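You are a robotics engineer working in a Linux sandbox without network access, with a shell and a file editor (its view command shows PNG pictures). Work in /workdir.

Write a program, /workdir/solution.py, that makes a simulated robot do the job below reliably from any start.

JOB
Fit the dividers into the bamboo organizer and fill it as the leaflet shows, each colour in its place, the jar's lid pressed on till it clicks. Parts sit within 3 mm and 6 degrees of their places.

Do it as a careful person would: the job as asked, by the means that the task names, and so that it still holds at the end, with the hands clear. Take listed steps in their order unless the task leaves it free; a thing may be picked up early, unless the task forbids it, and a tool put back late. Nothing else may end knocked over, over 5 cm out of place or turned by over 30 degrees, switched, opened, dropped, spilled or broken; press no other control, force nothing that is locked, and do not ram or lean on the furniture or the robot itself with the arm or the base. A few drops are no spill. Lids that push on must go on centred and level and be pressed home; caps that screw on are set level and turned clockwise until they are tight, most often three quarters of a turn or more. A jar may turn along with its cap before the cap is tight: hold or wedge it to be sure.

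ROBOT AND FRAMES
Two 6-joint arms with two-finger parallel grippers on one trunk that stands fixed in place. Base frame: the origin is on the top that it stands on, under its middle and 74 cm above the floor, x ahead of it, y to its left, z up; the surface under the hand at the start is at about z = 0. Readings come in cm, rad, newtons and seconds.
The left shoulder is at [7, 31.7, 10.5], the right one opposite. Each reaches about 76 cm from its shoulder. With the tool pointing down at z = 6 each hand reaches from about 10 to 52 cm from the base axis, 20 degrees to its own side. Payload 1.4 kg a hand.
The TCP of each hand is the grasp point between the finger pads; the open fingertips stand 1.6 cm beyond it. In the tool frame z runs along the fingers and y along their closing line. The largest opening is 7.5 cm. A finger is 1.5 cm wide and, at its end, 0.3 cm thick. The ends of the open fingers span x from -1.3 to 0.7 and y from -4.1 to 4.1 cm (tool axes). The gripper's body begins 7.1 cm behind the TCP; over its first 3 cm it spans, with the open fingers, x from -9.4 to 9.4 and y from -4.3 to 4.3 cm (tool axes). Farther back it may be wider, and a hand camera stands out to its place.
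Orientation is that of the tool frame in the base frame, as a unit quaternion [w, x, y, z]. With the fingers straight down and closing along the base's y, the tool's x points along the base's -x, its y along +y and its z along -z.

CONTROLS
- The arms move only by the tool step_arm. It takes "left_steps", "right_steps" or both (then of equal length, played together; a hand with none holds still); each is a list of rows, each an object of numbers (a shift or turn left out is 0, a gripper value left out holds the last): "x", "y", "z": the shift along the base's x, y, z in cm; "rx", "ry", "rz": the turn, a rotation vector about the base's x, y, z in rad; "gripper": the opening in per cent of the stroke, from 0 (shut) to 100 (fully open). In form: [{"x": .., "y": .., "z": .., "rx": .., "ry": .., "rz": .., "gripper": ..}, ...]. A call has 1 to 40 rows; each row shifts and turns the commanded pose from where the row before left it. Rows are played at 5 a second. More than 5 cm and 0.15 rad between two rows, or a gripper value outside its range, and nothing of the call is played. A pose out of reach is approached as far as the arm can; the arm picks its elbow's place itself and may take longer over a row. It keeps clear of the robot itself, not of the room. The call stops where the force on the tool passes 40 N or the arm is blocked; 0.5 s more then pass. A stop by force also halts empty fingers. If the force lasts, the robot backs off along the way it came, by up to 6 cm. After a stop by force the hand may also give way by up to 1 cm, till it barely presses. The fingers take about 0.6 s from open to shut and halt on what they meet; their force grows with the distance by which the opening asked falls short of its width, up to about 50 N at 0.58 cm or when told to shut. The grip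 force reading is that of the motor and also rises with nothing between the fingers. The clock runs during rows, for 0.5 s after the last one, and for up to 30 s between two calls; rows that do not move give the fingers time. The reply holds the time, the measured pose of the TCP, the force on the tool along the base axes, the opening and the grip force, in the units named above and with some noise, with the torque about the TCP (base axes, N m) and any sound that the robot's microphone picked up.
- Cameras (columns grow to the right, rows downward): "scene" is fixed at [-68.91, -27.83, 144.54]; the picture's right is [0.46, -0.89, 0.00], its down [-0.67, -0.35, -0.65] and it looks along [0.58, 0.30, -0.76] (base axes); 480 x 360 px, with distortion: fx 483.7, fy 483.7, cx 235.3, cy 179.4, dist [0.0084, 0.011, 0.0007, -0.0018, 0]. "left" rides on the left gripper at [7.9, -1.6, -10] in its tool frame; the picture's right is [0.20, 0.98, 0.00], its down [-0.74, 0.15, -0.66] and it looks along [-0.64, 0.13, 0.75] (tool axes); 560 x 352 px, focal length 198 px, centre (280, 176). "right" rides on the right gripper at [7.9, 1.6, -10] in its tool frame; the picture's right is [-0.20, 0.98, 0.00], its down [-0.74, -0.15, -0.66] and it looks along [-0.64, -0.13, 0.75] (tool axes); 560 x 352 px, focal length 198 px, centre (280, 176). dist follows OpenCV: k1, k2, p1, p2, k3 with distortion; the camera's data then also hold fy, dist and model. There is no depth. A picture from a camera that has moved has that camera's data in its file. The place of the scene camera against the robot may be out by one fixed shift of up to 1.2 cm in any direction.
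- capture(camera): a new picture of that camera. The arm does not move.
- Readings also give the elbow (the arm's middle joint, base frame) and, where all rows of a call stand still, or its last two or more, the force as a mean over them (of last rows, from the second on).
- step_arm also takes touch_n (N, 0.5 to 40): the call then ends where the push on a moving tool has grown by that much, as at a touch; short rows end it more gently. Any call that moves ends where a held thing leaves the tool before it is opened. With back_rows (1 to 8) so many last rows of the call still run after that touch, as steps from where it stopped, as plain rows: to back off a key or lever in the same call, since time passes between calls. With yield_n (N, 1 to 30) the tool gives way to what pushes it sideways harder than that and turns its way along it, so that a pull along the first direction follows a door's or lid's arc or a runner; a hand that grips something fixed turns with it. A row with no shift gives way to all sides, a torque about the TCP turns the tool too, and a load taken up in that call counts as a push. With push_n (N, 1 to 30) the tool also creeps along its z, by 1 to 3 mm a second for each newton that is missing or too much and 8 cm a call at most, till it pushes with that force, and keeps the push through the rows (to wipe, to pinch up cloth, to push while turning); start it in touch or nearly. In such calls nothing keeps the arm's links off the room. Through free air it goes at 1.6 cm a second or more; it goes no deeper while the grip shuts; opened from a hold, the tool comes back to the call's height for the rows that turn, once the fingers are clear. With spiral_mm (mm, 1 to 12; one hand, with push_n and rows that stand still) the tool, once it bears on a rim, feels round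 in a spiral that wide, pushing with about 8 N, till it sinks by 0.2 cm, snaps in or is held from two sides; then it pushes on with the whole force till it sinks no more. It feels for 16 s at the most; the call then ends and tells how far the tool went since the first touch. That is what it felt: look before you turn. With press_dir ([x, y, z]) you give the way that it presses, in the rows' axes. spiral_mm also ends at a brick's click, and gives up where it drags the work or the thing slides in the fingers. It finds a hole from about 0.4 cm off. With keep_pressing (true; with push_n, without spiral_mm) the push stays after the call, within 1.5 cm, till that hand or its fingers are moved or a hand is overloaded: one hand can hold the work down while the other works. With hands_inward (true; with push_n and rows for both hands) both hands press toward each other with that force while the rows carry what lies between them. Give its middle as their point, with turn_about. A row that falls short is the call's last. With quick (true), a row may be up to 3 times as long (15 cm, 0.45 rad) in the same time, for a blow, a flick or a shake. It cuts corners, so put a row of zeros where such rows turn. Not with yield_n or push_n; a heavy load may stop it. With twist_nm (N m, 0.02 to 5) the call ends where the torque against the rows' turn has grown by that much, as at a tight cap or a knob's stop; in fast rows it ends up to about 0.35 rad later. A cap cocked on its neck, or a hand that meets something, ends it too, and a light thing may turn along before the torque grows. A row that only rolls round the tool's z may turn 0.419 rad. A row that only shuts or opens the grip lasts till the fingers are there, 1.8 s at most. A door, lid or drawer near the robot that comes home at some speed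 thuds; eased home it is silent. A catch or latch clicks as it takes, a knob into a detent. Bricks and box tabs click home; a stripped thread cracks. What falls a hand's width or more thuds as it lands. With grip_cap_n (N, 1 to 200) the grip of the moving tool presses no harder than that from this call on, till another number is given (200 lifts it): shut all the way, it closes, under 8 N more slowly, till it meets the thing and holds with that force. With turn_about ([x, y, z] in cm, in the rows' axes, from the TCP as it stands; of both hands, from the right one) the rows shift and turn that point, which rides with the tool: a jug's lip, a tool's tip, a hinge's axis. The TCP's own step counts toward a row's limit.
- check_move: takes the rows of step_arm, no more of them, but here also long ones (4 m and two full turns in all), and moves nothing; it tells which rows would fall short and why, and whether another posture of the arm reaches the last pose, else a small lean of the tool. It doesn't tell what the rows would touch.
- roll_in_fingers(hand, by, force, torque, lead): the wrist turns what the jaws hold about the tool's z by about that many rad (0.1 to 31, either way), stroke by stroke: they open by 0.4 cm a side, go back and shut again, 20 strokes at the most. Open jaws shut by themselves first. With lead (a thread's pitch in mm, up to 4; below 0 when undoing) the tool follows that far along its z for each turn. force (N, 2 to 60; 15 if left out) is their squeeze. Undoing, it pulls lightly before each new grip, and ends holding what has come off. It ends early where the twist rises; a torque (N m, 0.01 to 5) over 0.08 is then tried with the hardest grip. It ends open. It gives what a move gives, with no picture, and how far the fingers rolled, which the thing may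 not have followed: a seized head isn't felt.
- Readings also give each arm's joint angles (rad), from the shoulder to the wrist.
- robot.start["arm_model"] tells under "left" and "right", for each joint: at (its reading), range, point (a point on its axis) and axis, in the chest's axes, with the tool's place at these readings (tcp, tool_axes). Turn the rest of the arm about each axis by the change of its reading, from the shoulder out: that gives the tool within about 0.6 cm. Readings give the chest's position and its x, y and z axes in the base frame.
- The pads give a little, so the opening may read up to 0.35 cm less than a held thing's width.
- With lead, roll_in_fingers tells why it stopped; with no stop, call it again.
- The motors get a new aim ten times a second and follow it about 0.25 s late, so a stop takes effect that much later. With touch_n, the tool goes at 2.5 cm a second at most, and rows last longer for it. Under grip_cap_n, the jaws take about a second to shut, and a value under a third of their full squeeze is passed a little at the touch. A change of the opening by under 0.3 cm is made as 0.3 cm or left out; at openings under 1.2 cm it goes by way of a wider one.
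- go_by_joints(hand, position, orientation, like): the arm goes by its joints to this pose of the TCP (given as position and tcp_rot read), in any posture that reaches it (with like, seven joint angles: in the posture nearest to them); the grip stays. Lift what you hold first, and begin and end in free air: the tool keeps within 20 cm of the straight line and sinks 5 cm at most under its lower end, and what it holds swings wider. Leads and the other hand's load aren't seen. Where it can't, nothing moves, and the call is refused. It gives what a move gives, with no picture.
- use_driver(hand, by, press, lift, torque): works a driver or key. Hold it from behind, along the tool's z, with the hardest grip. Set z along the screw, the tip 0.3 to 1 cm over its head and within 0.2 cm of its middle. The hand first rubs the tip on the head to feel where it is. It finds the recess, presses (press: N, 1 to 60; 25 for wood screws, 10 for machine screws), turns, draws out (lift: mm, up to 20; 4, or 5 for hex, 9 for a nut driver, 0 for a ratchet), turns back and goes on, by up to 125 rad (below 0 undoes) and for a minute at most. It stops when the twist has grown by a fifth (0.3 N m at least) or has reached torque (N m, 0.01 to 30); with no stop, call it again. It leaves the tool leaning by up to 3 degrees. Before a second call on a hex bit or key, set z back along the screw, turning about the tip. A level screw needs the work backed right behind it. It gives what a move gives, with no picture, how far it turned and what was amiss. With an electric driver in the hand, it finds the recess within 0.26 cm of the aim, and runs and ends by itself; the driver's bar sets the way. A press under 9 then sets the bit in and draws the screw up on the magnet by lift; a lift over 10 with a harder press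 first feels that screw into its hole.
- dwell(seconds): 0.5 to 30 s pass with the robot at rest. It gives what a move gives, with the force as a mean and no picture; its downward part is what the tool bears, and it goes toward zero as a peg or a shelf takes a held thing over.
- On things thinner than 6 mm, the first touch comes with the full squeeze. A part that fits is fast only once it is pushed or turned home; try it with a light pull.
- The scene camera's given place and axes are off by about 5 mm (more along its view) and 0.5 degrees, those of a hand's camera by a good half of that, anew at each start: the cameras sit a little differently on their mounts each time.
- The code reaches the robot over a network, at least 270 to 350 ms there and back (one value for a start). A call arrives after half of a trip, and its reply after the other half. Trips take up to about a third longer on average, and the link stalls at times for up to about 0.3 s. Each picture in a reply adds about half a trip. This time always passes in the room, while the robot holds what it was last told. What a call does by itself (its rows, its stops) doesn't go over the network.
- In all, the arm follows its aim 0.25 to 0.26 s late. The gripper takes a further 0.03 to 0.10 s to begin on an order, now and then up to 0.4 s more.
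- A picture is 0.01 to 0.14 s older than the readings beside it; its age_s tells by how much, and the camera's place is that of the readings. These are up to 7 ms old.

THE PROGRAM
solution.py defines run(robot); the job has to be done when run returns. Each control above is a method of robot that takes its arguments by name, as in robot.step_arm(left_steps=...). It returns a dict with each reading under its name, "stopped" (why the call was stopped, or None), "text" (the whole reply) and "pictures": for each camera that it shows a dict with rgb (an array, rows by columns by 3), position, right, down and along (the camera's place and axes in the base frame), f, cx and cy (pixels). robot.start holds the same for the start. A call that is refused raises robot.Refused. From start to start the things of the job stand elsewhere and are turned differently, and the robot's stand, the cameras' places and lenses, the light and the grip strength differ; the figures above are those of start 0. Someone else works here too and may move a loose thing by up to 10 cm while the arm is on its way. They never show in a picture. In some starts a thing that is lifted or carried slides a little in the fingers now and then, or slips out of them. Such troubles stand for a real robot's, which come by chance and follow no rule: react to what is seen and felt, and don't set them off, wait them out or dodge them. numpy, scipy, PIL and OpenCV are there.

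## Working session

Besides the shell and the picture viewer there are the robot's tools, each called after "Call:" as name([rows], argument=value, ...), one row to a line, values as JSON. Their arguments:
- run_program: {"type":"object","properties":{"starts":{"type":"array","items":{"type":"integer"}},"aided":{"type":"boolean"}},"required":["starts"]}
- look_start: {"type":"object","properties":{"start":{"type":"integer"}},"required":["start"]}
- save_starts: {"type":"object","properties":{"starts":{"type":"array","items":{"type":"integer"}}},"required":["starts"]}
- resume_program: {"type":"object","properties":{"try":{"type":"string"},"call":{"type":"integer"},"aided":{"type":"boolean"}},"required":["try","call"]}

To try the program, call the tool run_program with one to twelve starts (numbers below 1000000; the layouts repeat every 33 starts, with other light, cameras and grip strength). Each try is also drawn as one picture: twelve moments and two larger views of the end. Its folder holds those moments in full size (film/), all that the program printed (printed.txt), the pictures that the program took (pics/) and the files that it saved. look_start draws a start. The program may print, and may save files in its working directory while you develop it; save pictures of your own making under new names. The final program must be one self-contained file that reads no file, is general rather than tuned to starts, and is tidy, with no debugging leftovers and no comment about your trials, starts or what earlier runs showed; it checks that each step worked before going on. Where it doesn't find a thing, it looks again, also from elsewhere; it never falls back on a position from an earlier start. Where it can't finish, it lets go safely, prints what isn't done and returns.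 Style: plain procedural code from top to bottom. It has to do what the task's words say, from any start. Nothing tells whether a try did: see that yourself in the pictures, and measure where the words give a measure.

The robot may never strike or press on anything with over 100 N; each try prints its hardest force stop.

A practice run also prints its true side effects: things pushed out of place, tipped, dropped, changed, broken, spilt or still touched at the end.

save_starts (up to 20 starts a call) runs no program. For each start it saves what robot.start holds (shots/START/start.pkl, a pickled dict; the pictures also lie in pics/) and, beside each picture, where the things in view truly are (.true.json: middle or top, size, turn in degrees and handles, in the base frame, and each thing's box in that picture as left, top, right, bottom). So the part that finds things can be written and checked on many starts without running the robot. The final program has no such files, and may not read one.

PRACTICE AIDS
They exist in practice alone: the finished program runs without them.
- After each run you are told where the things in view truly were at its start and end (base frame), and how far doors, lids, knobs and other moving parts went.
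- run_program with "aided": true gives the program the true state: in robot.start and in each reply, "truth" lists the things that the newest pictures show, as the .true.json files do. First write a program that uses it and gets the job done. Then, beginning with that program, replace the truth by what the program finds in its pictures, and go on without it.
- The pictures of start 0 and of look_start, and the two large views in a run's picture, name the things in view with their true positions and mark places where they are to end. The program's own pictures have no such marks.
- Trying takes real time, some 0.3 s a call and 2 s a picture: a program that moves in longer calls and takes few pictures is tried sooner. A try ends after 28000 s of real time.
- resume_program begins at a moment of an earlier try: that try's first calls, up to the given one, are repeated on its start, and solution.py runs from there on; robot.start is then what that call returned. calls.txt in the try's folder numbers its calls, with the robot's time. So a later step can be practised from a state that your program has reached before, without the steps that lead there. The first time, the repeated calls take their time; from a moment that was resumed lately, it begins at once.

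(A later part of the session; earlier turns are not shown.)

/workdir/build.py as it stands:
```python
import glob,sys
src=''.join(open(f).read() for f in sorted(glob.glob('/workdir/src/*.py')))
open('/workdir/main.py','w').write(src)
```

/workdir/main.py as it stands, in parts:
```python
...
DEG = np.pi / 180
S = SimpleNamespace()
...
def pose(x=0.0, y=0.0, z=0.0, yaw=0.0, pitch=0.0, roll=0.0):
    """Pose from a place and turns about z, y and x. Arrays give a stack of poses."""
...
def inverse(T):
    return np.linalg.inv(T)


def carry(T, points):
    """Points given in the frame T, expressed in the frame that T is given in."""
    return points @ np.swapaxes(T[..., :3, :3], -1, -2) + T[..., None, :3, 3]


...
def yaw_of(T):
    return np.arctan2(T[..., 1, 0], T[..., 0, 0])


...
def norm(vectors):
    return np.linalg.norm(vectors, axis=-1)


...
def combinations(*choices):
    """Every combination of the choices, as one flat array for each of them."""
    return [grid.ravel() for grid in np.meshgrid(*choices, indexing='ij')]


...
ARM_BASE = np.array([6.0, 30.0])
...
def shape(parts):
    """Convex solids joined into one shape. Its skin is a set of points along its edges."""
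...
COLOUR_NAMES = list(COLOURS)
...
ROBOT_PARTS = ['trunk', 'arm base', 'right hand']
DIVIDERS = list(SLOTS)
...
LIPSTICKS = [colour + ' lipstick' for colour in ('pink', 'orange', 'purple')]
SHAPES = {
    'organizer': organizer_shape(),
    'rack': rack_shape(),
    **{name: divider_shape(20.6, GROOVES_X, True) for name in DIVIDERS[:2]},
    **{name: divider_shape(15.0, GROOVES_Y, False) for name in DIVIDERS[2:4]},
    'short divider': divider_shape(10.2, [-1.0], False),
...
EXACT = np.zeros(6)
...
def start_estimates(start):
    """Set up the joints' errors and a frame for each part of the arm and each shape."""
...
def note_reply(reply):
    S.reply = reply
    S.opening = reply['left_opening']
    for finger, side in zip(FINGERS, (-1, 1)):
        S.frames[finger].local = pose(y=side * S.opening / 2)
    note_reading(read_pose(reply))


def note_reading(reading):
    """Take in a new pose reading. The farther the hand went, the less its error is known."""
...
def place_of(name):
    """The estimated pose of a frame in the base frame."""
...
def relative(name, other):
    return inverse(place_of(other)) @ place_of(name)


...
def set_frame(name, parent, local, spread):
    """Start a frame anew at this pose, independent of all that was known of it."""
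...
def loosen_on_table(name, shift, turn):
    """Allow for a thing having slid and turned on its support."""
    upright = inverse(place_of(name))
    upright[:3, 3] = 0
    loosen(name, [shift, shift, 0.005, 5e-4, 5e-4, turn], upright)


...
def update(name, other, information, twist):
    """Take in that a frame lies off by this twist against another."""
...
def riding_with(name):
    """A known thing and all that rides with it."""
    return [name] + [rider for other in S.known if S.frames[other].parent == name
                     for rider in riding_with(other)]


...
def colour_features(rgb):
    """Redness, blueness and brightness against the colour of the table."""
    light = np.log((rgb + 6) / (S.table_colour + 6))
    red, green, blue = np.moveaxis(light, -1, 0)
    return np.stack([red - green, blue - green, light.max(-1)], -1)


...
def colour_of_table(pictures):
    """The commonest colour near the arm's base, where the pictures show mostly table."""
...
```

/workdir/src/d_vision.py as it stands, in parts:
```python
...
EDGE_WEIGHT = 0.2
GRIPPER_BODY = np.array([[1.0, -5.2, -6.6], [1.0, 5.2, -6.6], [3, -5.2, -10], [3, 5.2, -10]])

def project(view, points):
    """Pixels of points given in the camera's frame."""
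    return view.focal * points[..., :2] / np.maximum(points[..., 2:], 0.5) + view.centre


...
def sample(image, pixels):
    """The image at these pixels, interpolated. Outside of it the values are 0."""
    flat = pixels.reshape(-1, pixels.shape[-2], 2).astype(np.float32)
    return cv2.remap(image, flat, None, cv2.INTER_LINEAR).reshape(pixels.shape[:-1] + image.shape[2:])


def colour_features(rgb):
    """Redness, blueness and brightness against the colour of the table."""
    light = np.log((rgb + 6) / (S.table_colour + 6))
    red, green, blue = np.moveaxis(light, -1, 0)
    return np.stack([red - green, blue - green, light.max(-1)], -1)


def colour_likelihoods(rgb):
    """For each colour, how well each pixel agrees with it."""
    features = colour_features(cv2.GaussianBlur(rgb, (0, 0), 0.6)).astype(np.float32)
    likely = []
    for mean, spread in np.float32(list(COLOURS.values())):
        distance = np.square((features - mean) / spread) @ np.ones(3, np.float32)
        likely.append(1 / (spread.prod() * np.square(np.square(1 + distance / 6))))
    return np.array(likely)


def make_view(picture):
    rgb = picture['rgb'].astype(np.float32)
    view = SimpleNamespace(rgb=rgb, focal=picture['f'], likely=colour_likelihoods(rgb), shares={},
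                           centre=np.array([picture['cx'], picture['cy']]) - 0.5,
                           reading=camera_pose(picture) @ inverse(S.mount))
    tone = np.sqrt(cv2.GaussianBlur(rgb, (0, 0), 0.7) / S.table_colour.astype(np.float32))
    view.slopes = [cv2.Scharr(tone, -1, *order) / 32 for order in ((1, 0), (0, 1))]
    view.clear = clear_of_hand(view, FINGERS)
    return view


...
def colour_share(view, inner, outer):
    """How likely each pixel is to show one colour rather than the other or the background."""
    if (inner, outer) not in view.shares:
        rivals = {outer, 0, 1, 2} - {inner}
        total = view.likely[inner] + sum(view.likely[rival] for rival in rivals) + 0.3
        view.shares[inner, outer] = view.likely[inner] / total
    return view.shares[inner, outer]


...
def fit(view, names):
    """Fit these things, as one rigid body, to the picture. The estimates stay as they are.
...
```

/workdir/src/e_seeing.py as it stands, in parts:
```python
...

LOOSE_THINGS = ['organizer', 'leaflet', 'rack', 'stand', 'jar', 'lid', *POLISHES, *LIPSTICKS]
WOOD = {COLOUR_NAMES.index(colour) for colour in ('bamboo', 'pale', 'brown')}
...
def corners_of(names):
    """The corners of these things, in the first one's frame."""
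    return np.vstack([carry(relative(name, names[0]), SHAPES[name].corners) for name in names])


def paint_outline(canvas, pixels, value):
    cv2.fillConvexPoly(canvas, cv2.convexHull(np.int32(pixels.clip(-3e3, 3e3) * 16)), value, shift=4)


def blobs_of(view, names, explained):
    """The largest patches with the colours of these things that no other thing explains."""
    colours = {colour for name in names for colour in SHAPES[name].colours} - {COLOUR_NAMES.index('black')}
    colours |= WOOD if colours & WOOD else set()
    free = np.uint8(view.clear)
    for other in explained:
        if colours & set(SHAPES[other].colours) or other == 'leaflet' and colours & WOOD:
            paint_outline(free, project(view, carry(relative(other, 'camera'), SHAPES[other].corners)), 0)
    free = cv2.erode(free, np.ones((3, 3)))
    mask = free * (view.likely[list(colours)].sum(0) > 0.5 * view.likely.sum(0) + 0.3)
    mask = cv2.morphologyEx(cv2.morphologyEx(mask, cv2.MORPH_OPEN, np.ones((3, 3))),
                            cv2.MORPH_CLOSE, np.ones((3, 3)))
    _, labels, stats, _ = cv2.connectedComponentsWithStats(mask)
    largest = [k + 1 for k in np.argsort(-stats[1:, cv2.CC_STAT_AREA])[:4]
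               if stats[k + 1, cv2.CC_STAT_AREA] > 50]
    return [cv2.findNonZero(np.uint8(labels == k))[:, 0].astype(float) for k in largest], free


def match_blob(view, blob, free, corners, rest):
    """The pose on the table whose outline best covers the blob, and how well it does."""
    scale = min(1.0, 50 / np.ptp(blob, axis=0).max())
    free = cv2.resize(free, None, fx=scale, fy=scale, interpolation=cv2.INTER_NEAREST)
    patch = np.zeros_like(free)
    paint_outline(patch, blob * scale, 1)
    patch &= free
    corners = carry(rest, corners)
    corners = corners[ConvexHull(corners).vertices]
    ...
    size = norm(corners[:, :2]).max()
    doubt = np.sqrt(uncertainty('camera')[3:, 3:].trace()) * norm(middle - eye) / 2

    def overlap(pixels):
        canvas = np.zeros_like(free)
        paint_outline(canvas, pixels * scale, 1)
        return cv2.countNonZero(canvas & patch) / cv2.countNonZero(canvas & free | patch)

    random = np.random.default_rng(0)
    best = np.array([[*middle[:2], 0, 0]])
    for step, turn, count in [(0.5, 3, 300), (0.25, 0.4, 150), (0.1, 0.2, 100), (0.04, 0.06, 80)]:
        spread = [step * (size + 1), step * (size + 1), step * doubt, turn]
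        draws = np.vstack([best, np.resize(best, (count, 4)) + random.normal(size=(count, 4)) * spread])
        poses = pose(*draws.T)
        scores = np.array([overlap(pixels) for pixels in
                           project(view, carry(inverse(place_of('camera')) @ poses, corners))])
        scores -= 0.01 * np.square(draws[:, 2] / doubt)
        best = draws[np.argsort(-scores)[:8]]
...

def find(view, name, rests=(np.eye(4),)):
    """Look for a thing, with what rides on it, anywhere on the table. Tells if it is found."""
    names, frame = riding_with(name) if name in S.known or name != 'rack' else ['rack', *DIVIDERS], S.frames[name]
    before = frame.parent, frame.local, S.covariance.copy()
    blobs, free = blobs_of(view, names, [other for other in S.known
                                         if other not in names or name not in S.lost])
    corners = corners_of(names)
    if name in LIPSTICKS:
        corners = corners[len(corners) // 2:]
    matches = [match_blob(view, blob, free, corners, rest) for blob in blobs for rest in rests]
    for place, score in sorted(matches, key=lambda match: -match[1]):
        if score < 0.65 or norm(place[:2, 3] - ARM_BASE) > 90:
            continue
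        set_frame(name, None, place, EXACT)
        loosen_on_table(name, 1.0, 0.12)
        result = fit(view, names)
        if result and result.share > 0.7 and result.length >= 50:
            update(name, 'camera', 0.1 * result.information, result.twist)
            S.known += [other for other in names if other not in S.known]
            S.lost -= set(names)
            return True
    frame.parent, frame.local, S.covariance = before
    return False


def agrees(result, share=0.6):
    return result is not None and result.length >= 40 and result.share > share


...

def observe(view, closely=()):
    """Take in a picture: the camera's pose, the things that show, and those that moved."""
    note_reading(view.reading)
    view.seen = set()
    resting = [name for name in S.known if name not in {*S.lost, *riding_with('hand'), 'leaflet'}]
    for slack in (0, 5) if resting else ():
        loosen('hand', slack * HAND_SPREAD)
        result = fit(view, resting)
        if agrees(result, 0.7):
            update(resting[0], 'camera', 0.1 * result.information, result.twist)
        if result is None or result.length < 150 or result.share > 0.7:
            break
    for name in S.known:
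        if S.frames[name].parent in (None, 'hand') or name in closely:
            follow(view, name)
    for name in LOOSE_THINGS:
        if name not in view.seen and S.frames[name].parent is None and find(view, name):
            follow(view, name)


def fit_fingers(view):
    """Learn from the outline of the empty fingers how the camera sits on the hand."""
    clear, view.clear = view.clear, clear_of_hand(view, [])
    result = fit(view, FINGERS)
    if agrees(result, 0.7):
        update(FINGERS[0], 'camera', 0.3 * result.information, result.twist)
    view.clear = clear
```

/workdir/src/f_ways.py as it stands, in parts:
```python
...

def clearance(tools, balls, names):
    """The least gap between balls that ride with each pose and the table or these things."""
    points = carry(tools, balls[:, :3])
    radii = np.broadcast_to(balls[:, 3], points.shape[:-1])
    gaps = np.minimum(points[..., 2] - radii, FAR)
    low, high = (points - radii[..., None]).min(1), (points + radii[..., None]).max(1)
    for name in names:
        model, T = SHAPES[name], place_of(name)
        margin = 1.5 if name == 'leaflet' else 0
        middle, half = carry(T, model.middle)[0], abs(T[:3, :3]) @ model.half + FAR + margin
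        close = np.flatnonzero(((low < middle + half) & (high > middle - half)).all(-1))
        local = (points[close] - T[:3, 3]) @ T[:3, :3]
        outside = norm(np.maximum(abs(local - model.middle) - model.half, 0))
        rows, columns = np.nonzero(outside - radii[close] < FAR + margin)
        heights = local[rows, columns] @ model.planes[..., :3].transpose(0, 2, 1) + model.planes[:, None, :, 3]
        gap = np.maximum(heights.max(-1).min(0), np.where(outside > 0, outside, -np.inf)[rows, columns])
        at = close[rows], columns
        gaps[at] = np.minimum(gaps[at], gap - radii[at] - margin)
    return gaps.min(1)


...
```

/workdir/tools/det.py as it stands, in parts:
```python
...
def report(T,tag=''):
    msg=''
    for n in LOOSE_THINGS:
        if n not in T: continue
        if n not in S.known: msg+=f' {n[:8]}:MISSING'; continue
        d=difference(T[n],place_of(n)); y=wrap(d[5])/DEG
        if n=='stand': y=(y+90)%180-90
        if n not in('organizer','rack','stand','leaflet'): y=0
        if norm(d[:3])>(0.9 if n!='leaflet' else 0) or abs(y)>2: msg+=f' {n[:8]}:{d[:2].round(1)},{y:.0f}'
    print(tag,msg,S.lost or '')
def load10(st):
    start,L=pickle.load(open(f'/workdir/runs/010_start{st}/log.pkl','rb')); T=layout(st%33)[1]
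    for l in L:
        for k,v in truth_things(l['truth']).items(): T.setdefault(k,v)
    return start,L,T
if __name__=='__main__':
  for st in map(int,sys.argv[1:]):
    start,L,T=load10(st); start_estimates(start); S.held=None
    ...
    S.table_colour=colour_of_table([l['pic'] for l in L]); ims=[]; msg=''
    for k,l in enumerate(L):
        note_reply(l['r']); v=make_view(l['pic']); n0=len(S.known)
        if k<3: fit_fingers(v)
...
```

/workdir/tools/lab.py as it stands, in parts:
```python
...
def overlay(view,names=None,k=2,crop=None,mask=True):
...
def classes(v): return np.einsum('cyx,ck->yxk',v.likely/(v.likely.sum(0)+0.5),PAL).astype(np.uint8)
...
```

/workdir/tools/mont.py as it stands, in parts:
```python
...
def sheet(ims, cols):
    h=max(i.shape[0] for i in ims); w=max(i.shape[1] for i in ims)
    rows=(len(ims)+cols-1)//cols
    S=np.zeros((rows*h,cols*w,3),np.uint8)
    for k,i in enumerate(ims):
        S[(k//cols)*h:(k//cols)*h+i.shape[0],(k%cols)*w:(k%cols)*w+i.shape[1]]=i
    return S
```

View /workdir/v/a.png

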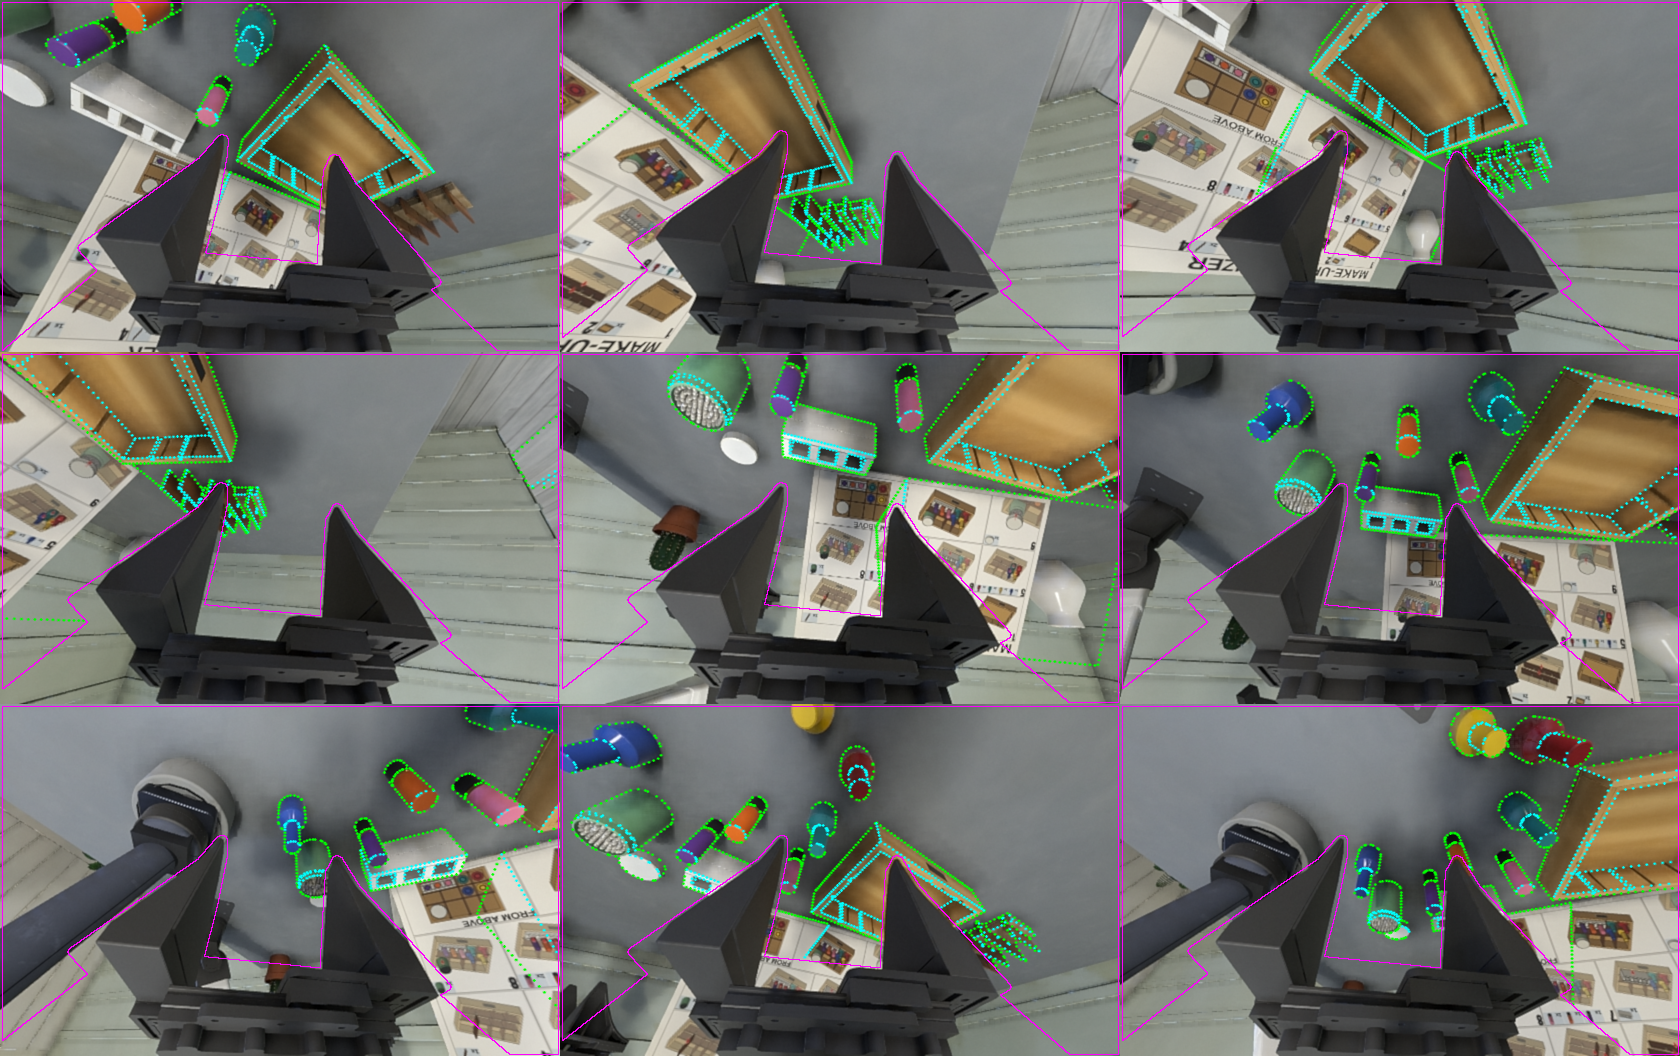

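```bash
cd /workdir; export OMP_NUM_THREADS=1 OPENBLAS_NUM_THREADS=1
python3 - <<'EOF'
p='/workdir/src/e_seeing.py'; s=open(p).read()
s=s.replace("['organizer', 'leaflet', 'rack',","['organizer', 'rack',")
s=s.replace('''def match_blob(''','''def best_draw(score, seeds, spread, stages):
    """Search at random for the values with the highest score, in ever narrower stages."""
    random = np.random.default_rng(0)
    for width, count in stages:
        steps = random.normal(size=(count, len(spread))) * spread * width
        draws = np.vstack([seeds, np.resize(seeds, steps.shape) + steps])
        scores = score(draws)
        seeds = draws[np.argsort(-scores)[:count // 25]]
    return seeds[0], scores.max()


def match_blob(''')
a=s.index("    random = np.random.default_rng(0)\n    best = np.array([[*middle"); b=s.index("def find(view")
s=s[:a]+'''    def score(draws):
        outlines = project(view, carry(inverse(place_of('camera')) @ pose(*draws.T), corners))
        return np.array([overlap(pixels) for pixels in outlines]) - 0.01 * np.square(draws[:, 2] / doubt)

    best, match = best_draw(score, [[*middle[:2], 0, 0]], [size + 1, size + 1, doubt, 3],
                            [(0.4, 400), (0.2, 200), (0.08, 150), (0.03, 80)])
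    return pose(*best * [1, 1, 0, 1]) @ rest, match


def find_leaflet(views):
    """Find the leaflet by where the pictures, taken together, show its white face and edges."""
    across, up = combinations(np.linspace(-20, 20, 9), [0.03, 0.1, 0.25, 0.45, 0.7])
    beside, along = combinations([-22, 22], np.linspace(0.03, 0.7, 6))
    points = np.vstack([np.c_[14 * up, across, 26.5 * up], np.c_[14 * along, beside, 26.5 * along],
                        [(-1, y, 0) for y in np.linspace(-20, 20, 13)]])
    signs = np.where(np.arange(len(points)) < len(up), 1, -1)
    cameras, votes = [], []
    for view in views:
        note_reading(view.reading)
        cameras.append(inverse(place_of('camera')))
        white = view.likely[COLOUR_NAMES.index('white')] / (view.likely.sum(0) + 0.3)
        votes.append((cv2.blur(white, (3, 3)) - 0.3) * unexplained(view, S.known))

    def score(draws):
        poses = pose(*draws[:, :2].T, 0, draws[:, 2])
        facing = ((poses[:, :2, 3] - ARM_BASE) * poses[:, :2, 0]).sum(-1) > 5
        return facing * sum(sample(vote, project(view, carry(camera @ poses, points))) @ signs
                            for view, camera, vote in zip(views, cameras, votes))

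    best, match = best_draw(score, [[55, 10, 0]], [25, 25, 1.5],
                            [(1, 8000), (0.15, 3000), (0.06, 1000), (0.02, 500)])
    if match > 15:
        set_frame('leaflet', None, pose(*best[:2], 0, best[2]), EXACT)
        S.known.append('leaflet')


'''+s[b:]
s=s.replace('''def blobs_of(view, names, explained):''','''def unexplained(view, names):
    """The part of the picture that neither the hand nor these things cover."""
    free = np.uint8(view.clear)
    for name in names:
        paint_outline(free, project(view, carry(relative(name, 'camera'), SHAPES[name].corners)), 0)
    return cv2.erode(free, np.ones((3, 3)))


def blobs_of(view, names, explained):''')
a=s.index("    free = np.uint8(view.clear)\n    for other in explained"); b=s.index("    mask = free *")
s=s[:a]+'''    free = unexplained(view, [other for other in explained if colours & set(SHAPES[other].colours)
                              or other == 'leaflet' and colours & WOOD])
'''+s[b:]
s=s.replace("""            update(name, 'camera', 0.1 * result.information, result.twist)
            S.known +=""","""            loosen_on_table(name, 20, 1)
            update(name, 'camera', 0.1 * result.information, result.twist)
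            S.known +=""")
s=s.replace("def observe(view, closely=()):","def observe(view, closely=(), sought=LOOSE_THINGS):").replace("    for name in LOOSE_THINGS:\n        if name not in view.seen","    for name in sought:\n        if name not in view.seen")
s=s.replace("if S.frames[name].parent in (None, 'hand') or name in closely:","if S.frames[name].parent in (None, 'hand') and name != 'leaflet' or name in closely:")
open(p,'w').write(s)
p='/workdir/src/d_vision.py'; s=open(p).read()
s=s.replace("GRIPPER_BODY = np.array([[1.0, -5.2, -6.6], [1.0, 5.2, -6.6], [3, -5.2, -10], [3, 5.2, -10]])","GRIPPER_BODY = np.array([(x, y, z) for x, z in ((1.4, -6.2), (3, -10)) for y in (-5.2, 5.2)])")
s=s.replace("""    flat = pixels.reshape(-1, pixels.shape[-2], 2).astype(np.float32)""","""    flat = pixels.reshape(-1, pixels.shape[-2], 2).astype(np.float32)""")
open(p,'w').write(s)
p='/workdir/tools/det.py'; s=open(p).read()
a=s.index("    for k,l in enumerate(L):\n        note_reply")
s=s[:a]+'''    note_reply(L[0]['r']); V=[make_view(l['pic']) for l in L]
    for v in V[:3]: fit_fingers(v)
    for v in V[:5]: observe(v,sought=['organizer'])
    t0=time.time(); find_leaflet(V[:7]); msg+='%.1fs'%(time.time()-t0)
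    for k,v in enumerate(V):
        n0=len(S.known); observe(v); msg+=f' {k}:'+','.join(n[:3] for n in S.known[n0:] if 'div' not in n); ims.append(overlay(v,k=1) if len(sys.argv)>2 or k%3 or 1 else classes(v))
    print(msg); report(T,st); cv2.imwrite('/workdir/v/a.png',sheet(ims,3)); cv2.imwrite('/workdir/v/b.png',sheet([classes(v) for v in V],3))
'''
s=s.replace("for n in LOOSE_THINGS:","for n in LOOSE_THINGS+['leaflet']:").replace("(0.9 if","(1.5 if")
open(p,'w').write(s)
EOF
python3 build.py; cd tools; python3 det.py 3 7 10 12 14 > /tmp/a.txt & python3 det.py 17 22 23 29 32; wait; cat /tmp/a.txt; python3 det.py 14 >/dev/null
```

```text
0.2s 0:sta,pin,ora,pur 1:rac 2: 3: 4:jar 5:yel 6:blu 7:lid,red,tea 8:
17  leaflet:[-3.3 -0.9],0 
0.2s 0:sta,red,tea,ora,pur 1: 2:pin 3:rac 4:jar 5:lid,yel 6: 7:blu 8:
22  organize:[-0.   0.3],-179 leaflet:[0.7 0.5],-0 
0.2s 0:rac,sta,lid,tea,pin,ora 1: 2: 3: 4:jar 5:blu,pur 6: 7:red 8:yel
23  organize:[0.2 0.5],-180 leaflet:[-4.7  0.4],-0 
0.2s 0:rac,sta,jar,lid,red,pin,ora,pur 1: 2: 3: 4: 5:blu 6:tea,yel 7: 8:
29  leaflet:[0.  0.3],-0 
0.2s 0:rac,sta,lid,red,pin,ora 1: 2: 3: 4:jar 5:pur 6:blu 7:tea 8:
32  stand:[-54.9 -17.3],79 yellow p:MISSING leaflet:[-0.6 -0.1],-1 
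0.2s 0:red,tea,yel,blu,pin,ora,pur 1: 2: 3: 4: 5:jar 6:lid 7: 8:
3  organize:[0.2 0.2],-179 rack:MISSING stand:MISSING leaflet:[32.  -7.3],-16 
0.2s 0:rac,jar,lid,tea,pin,pur 1: 2: 3: 4: 5:red,yel,blu,ora 6: 7: 8:
7  organize:[ 0.  -0.3],179 stand:MISSING leaflet:[0.5 2.4],-6 
0.3s 0:sta,red,tea,yel,blu,pin,pur 1:ora 2: 3:rac 4:jar,lid 5: 6: 7: 8:
10  leaflet:[-15.9  -8.7],117 
0.3s 0:rac,tea,pin,pur 1: 2: 3:sta 4:jar 5:blu,ora 6: 7:lid,red 8:yel
12  organize:[0.2 0.2],179 leaflet:[22.3 13. ],-30 
0.2s 0:red,tea,yel,ora,pur 1:pin 2: 3: 4: 5:jar,lid 6:sta,blu 7: 8:rac
14  organize:[-0.4 -0.3],180 stand:[ 4.2 -3.1],-82 leaflet:[-0.6 -0.8],1 
```

```bash
cd /workdir/tools; export OMP_NUM_THREADS=1 OPENBLAS_NUM_THREADS=1; cat > /tmp/t.py <<'EOF'
import sys; sys.path.insert(0,'/workdir/tools')
from det import *
ims=[]
for st in (3,7,10,14):
    start,L,T=load10(st); start_estimates(start); S.table_colour=colour_of_table([l['pic'] for l in L]); print(S.table_colour)
    v=make_view(L[2]['pic']); w=make_view(L[1]['pic']); ims+=[v.rgb[...,::-1].astype(np.uint8),classes(v),classes(w)]
cv2.imwrite('/workdir/v/a.png',sheet(ims,3))
EOF
python3 /tmp/t.py
```

```text
[123. 128. 120.]
[136. 136. 125.]
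[136. 128. 120.]
[141. 142. 139.]
```

View /workdir/v/a.png

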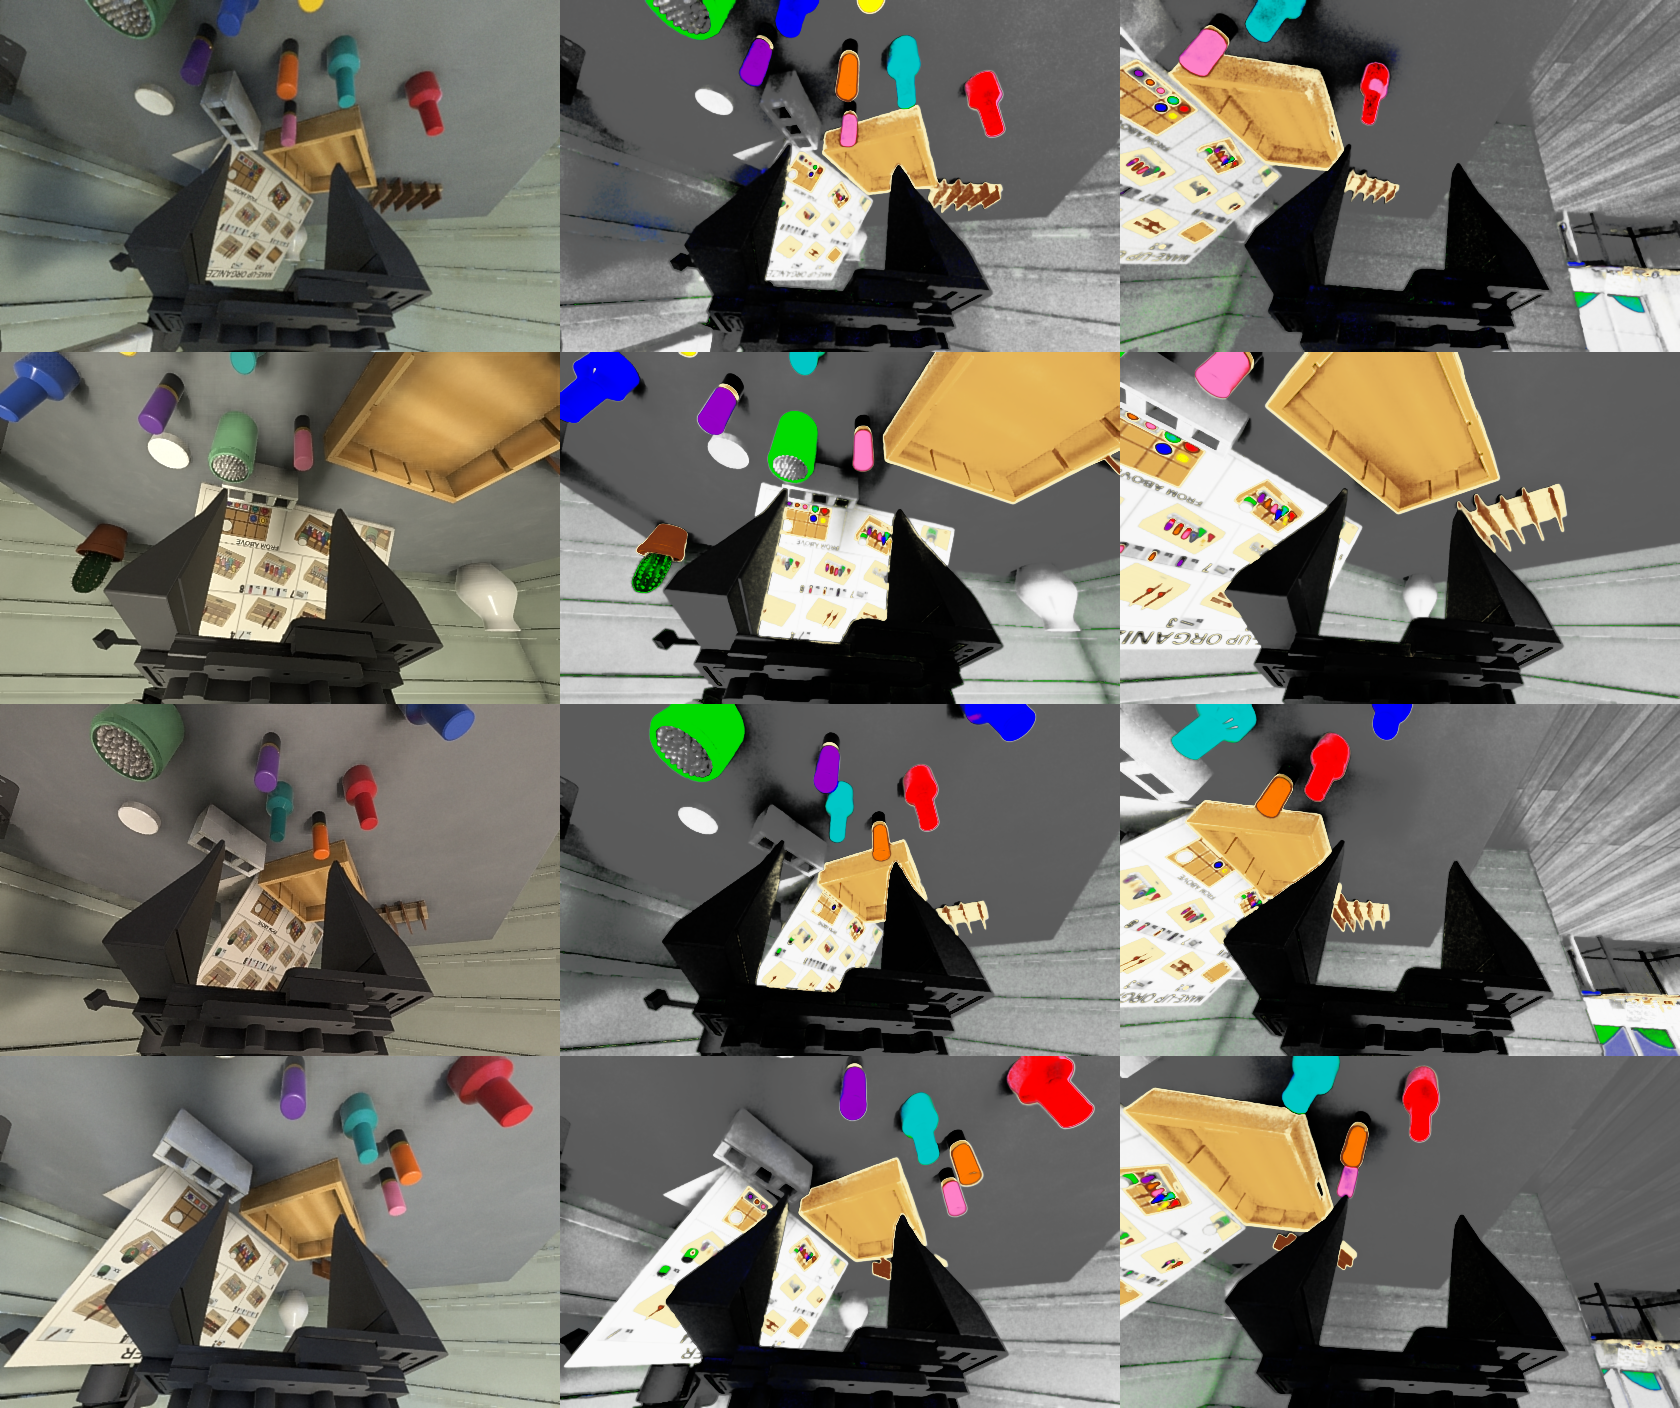

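```bash
cd /workdir/tools; export OMP_NUM_THREADS=1 OPENBLAS_NUM_THREADS=1; cat > /tmp/t.py <<'EOF'
import sys; sys.path.insert(0,'/workdir/tools')
from det import *
for st in (3,7,10,12,14,17,22,23,29,32):
    start,L,T=load10(st); start_estimates(start); S.table_colour=colour_of_table([l['pic'] for l in L]); S.held=None
    V=[make_view(L[k]['pic']) for k in (5,6,1,0,2)]
    for v in V: observe(v,sought=['organizer'])
    set_frame('leaflet',None,T['leaflet'],EXACT); P=[];W=[]
    for v in V[2:]:
        note_reading(v.reading); f=colour_features(cv2.GaussianBlur(v.rgb,(0,0),1)); a=unexplained(v,['organizer'])>0; b=unexplained(v,['organizer','leaflet'])>0
        P.append(f[a&~b]); wall=b.copy(); wall[:230]=0; W.append(f[wall])
    P=np.vstack(P);W=np.vstack(W); P=P[P[:,2]>np.median(P[:,2])]; W=W[W[:,2]>np.median(W[:,2])]
    print(st,'paper',np.median(P,0),P.std(0),'wall',np.median(W,0),W.std(0))
EOF
python3 /tmp/t.py
```

```text
3 paper [ 0.06 -0.07  0.27] [0.02 0.03 0.08] wall [-0.02 -0.06  0.23] [0.04 0.05 0.18]
7 paper [ 0.05 -0.07  0.44] [0.02 0.04 0.08] wall [-0.02 -0.08  0.18] [0.01 0.02 0.07]
10 paper [ 0.04 -0.07  0.44] [0.02 0.03 0.07] wall [-0.03 -0.08  0.15] [0.04 0.05 0.15]
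12 paper [ 0.05 -0.06  0.53] [0.01 0.02 0.06] wall [-0.01 -0.07  0.3 ] [0.02 0.01 0.07]
14 paper [ 0.04 -0.08  0.38] [0.01 0.02 0.07] wall [-0.03 -0.07  0.16] [0.03 0.03 0.1 ]
17 paper [ 0.05 -0.08  0.49] [0.02 0.02 0.07] wall [-0.02 -0.08  0.41] [0.02 0.01 0.06]
22 paper [ 0.05 -0.07  0.44] [0.07 0.04 0.05] wall [-0.02 -0.07  0.24] [0.03 0.05 0.15]
23 paper [ 0.05 -0.06  0.47] [0.04 0.02 0.05] wall [-0.02 -0.06  0.23] [0.01 0.01 0.05]
29 paper [ 0.04 -0.04  0.45] [0.01 0.02 0.06] wall [-0.04 -0.03  0.31] [0.01 0.02 0.04]
32 paper [ 0.04 -0.07  0.46] [0.01 0.02 0.06] wall [-0.02 -0.06  0.28] [0.01 0.01 0.06]
```

```bash
cd /workdir; export OMP_NUM_THREADS=1 OPENBLAS_NUM_THREADS=1
python3 - <<'EOF'
p='/workdir/src/e_seeing.py'; s=open(p).read()
s=s.replace("""        white = view.likely[COLOUR_NAMES.index('white')] / (view.likely.sum(0) + 0.3)
        votes.append((cv2.blur(white, (3, 3)) - 0.3) * unexplained(view, S.known))
""","""        redness, _, brightness = cv2.split(cv2.blur(view.features, (5, 5)))
        paper = np.minimum((redness - 0.015) / 0.03, brightness / 0.15).clip(-0.5, 1)
        votes.append(paper * unexplained(view, S.known))
""").replace("show its white face and edges","show its cream paper")
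s=s.replace("if match > 15:","if match > 25:")
s=s.replace('''def find_leaflet(views):''','''def match_tops(view, name):
    """Poses on the table where the picture, redrawn from above, shows this white thing's top."""
    model, cell = SHAPES[name], 0.25
    top = 2 * model.half[2]
    grid = np.dstack(np.meshgrid(np.arange(-15, 70, cell), np.arange(-35, 65, cell), top))
    pixels = project(view, carry(inverse(place_of('camera')), grid))
    whiteness = view.features[..., 2] - 2 * abs(view.features[..., :2]).sum(-1)
    plan = sample(whiteness.clip(-0.8, 0.8) * view.clear, pixels)
    plan += np.random.default_rng(0).normal(0, 0.1, plan.shape).astype(np.float32)
    size = int(model.half.max() / cell) + 5
    patch = np.dstack(np.meshgrid(*[np.arange(-size, size + 1) * cell] * 2, top - 0.05))
    matches = []
    for yaw in np.arange(0, 180, 7.5 if name == 'stand' else 180) * DEG:
        points = carry(pose(yaw=-yaw), patch)
        heights = np.einsum('yxk,pfk->yxpf', points, model.planes[..., :3]) + model.planes[..., 3]
        gap = heights.max(-1).min(-1)
        template = np.where(gap < 0, 1, np.where(gap < 0.9, -1, 0))
        match = cv2.matchTemplate(plan, np.float32(template), cv2.TM_CCOEFF_NORMED)
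        for _ in range(3):
            _, score, _, (column, row) = cv2.minMaxLoc(match)
            matches.append((pose(*grid[row + size, column + size, :2], 0, yaw), score))
            cv2.circle(match, (column, row), size, 0, -1)
    return [match for match in matches if match[1] > 0.3]


def find_leaflet(views):''')
a=s.index("def find(view"); b=s.index("def agrees")
s=s[:a]+'''def find(view, name):
    """Look for a thing, with what rides on it, anywhere on the table. Tells if it is found."""
    names = riding_with(name) if name in S.known or name != 'rack' else ['rack', *DIVIDERS]
    others = [other for other in S.known if other not in names]
    missed = name in S.lost or name not in S.known
    if name in ('stand', 'lid'):
        matches = match_tops(view, name) if missed else []
    else:
        blobs, free = blobs_of(view, names, others if missed else S.known)
        corners = corners_of(names)[48 if name in LIPSTICKS else 0:]
        matches = [match_blob(view, blob, free, corners, np.eye(4)) for blob in blobs]
        matches = [match for match in matches if match[1] > 0.65]
    core = SHAPES[name].middle + SHAPES[name].half * np.vstack([np.eye(3), -np.eye(3)]) * 0.6
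    matches = [(place, score) for place, score in matches if norm(place[:2, 3] - ARM_BASE) < 90 and
               clearance(place[None], np.c_[core, np.zeros(6)], others + ROBOT_PARTS, 0)[0] > 0]
    frame = S.frames[name]
    before = frame.parent, frame.local, S.covariance.copy()
    for place, _ in sorted(matches, key=lambda match: -match[1])[:3]:
        set_frame(name, None, place, EXACT)
        loosen_on_table(name, 0.8, 0.1)
        result = fit(view, names)
        TRACE(name, _, result, place)
        if agrees(result, 0.75) and (name != 'stand' or result.creases > 0.5):
            loosen_on_table(name, 20, 1)
            update(name, 'camera', 0.1 * result.information, result.twist)
            S.known += [other for other in names if other not in S.known]
            S.lost -= set(names)
            return True
    frame.parent, frame.local, S.covariance = before
    return False


def turn_organizer_right(views):
    """Tell the organizer's two ends apart by which way round its grooves fit the pictures."""
    frame, found = S.frames['organizer'], []
    for _ in range(2):
        found.append(0)
        for view in views:
            note_reading(view.reading)
            result = fit(view, ['organizer'])
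            found[-1] += result.creases * result.length if result else 0
        frame.local = frame.local @ pose(yaw=np.pi)
    TRACE('flip', found, None, None)
    if found[1] > found[0]:
        set_frame('organizer', None, frame.local @ pose(yaw=np.pi), [0.2, 0.2, 0.005, 5e-4, 5e-4, 0.01])


def TRACE(*a):
    pass


'''+s[b:]
open(p,'w').write(s)
p='/workdir/src/d_vision.py'; s=open(p).read()
s=s.replace('''def colour_likelihoods(rgb):
    """For each colour, how well each pixel agrees with it."""
    features = colour_features(cv2.GaussianBlur(rgb, (0, 0), 0.6)).astype(np.float32)
''','''def colour_likelihoods(features):
    """For each colour, how well each pixel agrees with it."""
''').replace("light.max(-1)], -1)","light.max(-1)], -1).astype(np.float32)")
s=s.replace("""    view = SimpleNamespace(rgb=rgb, focal=picture['f'], likely=colour_likelihoods(rgb), shares={},
""","""    features = colour_features(cv2.GaussianBlur(rgb, (0, 0), 0.6))
    view = SimpleNamespace(rgb=rgb, features=features, likely=colour_likelihoods(features), shares={},
                           focal=picture['f'],
""")
s=s.replace("rivals = {outer, 0, 1, 2} - {inner}","rivals = {outer, 2} if inner == 1 else {outer, 0, 1, 2} - {inner}")
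open(p,'w').write(s)
p='/workdir/src/f_ways.py'; s=open(p).read()
s=s.replace("def clearance(tools, balls, names):","def clearance(tools, balls, names, caution=1.5):").replace("margin = 1.5 if name","margin = caution if name")
open(p,'w').write(s)
p='/workdir/tools/det.py'; s=open(p).read()
s=s.replace("find_leaflet(V[:7]);","find_leaflet(V[:7]); turn_organizer_right(V[:4]);")
s=s.replace("if __name__=='__main__':\n","""import os
def tr(n,sc,r,P):
    if n=='flip': print('flip',np.array(sc),end='')
    elif n in os.environ.get('TR',''): print('   ',n,'%.2f'%sc,r and '%.2f %.2f %d'%(r.share,r.creases,r.length),P[:2,3],'%.0f'%(yaw_of(P)/DEG))
M.TRACE=tr
if __name__=='__main__':\n""")
open(p,'w').write(s)
EOF
python3 build.py; cd tools; python3 det.py 3 7 10 12 14 > /tmp/a.txt & python3 det.py 17 22 23 29 32; wait; cat /tmp/a.txt
```

```text
flip [1216.61  981.85]0.6s 0:sta,lid,pin,ora,pur 1:rac 2: 3: 4:jar 5:yel 6:blu 7:red 8:tea
17  leaflet:[-3.1 -1. ],0 
flip [268.84 304.96]0.4s 0:sta,red,tea,ora,pur 1: 2:pin 3:rac 4:jar,lid 5:yel 6: 7:blu 8:
22  leaflet:[1.1 0.7],-1 
flip [ 975.36 1218.58]0.6s 0:rac,sta,lid,tea,pin,ora 1: 2: 3: 4:jar 5:blu,pur 6: 7:red 8:yel
23  leaflet:[-0.8  2.7],-0 
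flip [1197.27  906.64]0.6s 0:rac,sta,jar,lid,red,pin,ora,pur 1: 2: 3: 4: 5:blu 6:yel 7:tea 8:
29  leaflet:[-0.   0.9],-3 
flip [1325.8   991.65]0.6s 0:rac,lid,red,pin,ora 1: 2:sta 3: 4:jar 5:pur 6:blu 7:tea 8:
32  yellow p:MISSING leaflet:[-0.5 -0. ],-0 
flip [244.71 242.35]0.4s 0:red,tea,yel,blu,pin,ora,pur 1: 2: 3: 4:jar,lid 5: 6: 7: 8:sta
3  organize:[0.6 0.7],-178 rack:MISSING stand:[0.7 0.1],2 leaflet:[1.1 2.7],1 
flip [1074.12 1360.66]0.7s 0:rac,jar,lid,tea,pin,pur 1: 2: 3: 4:blu 5:red,yel,ora 6: 7: 8:
7  stand:MISSING leaflet:[2.7 0.5],8 
flip [177.59 217.38]0.4s 0:sta,jar,red,tea,yel,blu,pin,pur 1:ora 2: 3:rac 4:lid 5: 6: 7: 8:
10  leaflet:[-10.5 -17.2],123 
flip [ 824.01 1053.93]0.6s 0:sta,lid,tea,pin,ora,pur 1:rac 2: 3: 4:jar 5:blu 6: 7:red,yel 8:
12  leaflet:[0.1 0.9],-2 
flip [201.08 286.99]0.4s 0:red,tea,yel,ora,pur 1:pin 2: 3: 4: 5:jar,blu 6:lid 7: 8:rac
14  stand:MISSING leaflet:[ 0.2 -0.8],1 
```

```bash
cd /workdir/tools; export OMP_NUM_THREADS=1 OPENBLAS_NUM_THREADS=1; TR="stand" python3 det.py 7 14 | cut -c1-70 | awk 'NR<60' | paste - - ; TR="rack" python3 det.py 3 | head; TR="yellow polish" python3 det.py 32 | head
```

```text
flip [1074.12 1360.66]0.6s 0:rac,jar,lid,tea,pin,pur 1: 2: 3: 4:blu 5:	7  stand:MISSING leaflet:[2.7 0.5],8 
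flip [201.08 286.99]0.4s 0:red,tea,yel,ora,pur 1:pin 2: 3: 4: 5:jar,bl	14  stand:MISSING leaflet:[ 0.2 -0.8],1 
flip [244.71 242.35]    rack 0.92 0.74 0.83 93 [80.12 15.74] 170
    rack 0.82 0.67 0.67 45 [77.72 16.66] -68
    rack 0.77 0.36 0.44 141 [79.21 12.34] 65
    rack 0.93 0.40 0.40 135 [76.9  13.03] 51
    rack 0.92 0.43 0.56 159 [77.22 12.97] -56
    rack 0.91 0.45 0.40 114 [77.93 12.7 ] 67
    rack 0.93 0.32 0.36 102 [79.79 15.85] 48
    rack 0.83 0.50 0.68 54 [  0.93 -49.07] 33
0.4s 0:red,tea,yel,blu,pin,ora,pur 1: 2: 3: 4:jar,lid 5: 6: 7: 8:sta
3  organize:[0.6 0.7],-178 rack:MISSING stand:[0.7 0.1],2 leaflet:[1.1 2.7],1 
flip [1325.8   991.65]0.6s 0:rac,lid,red,pin,ora 1: 2:sta 3: 4:jar 5:pur 6:blu 7:tea 8:
32  yellow p:MISSING leaflet:[-0.5 -0. ],-0 
```

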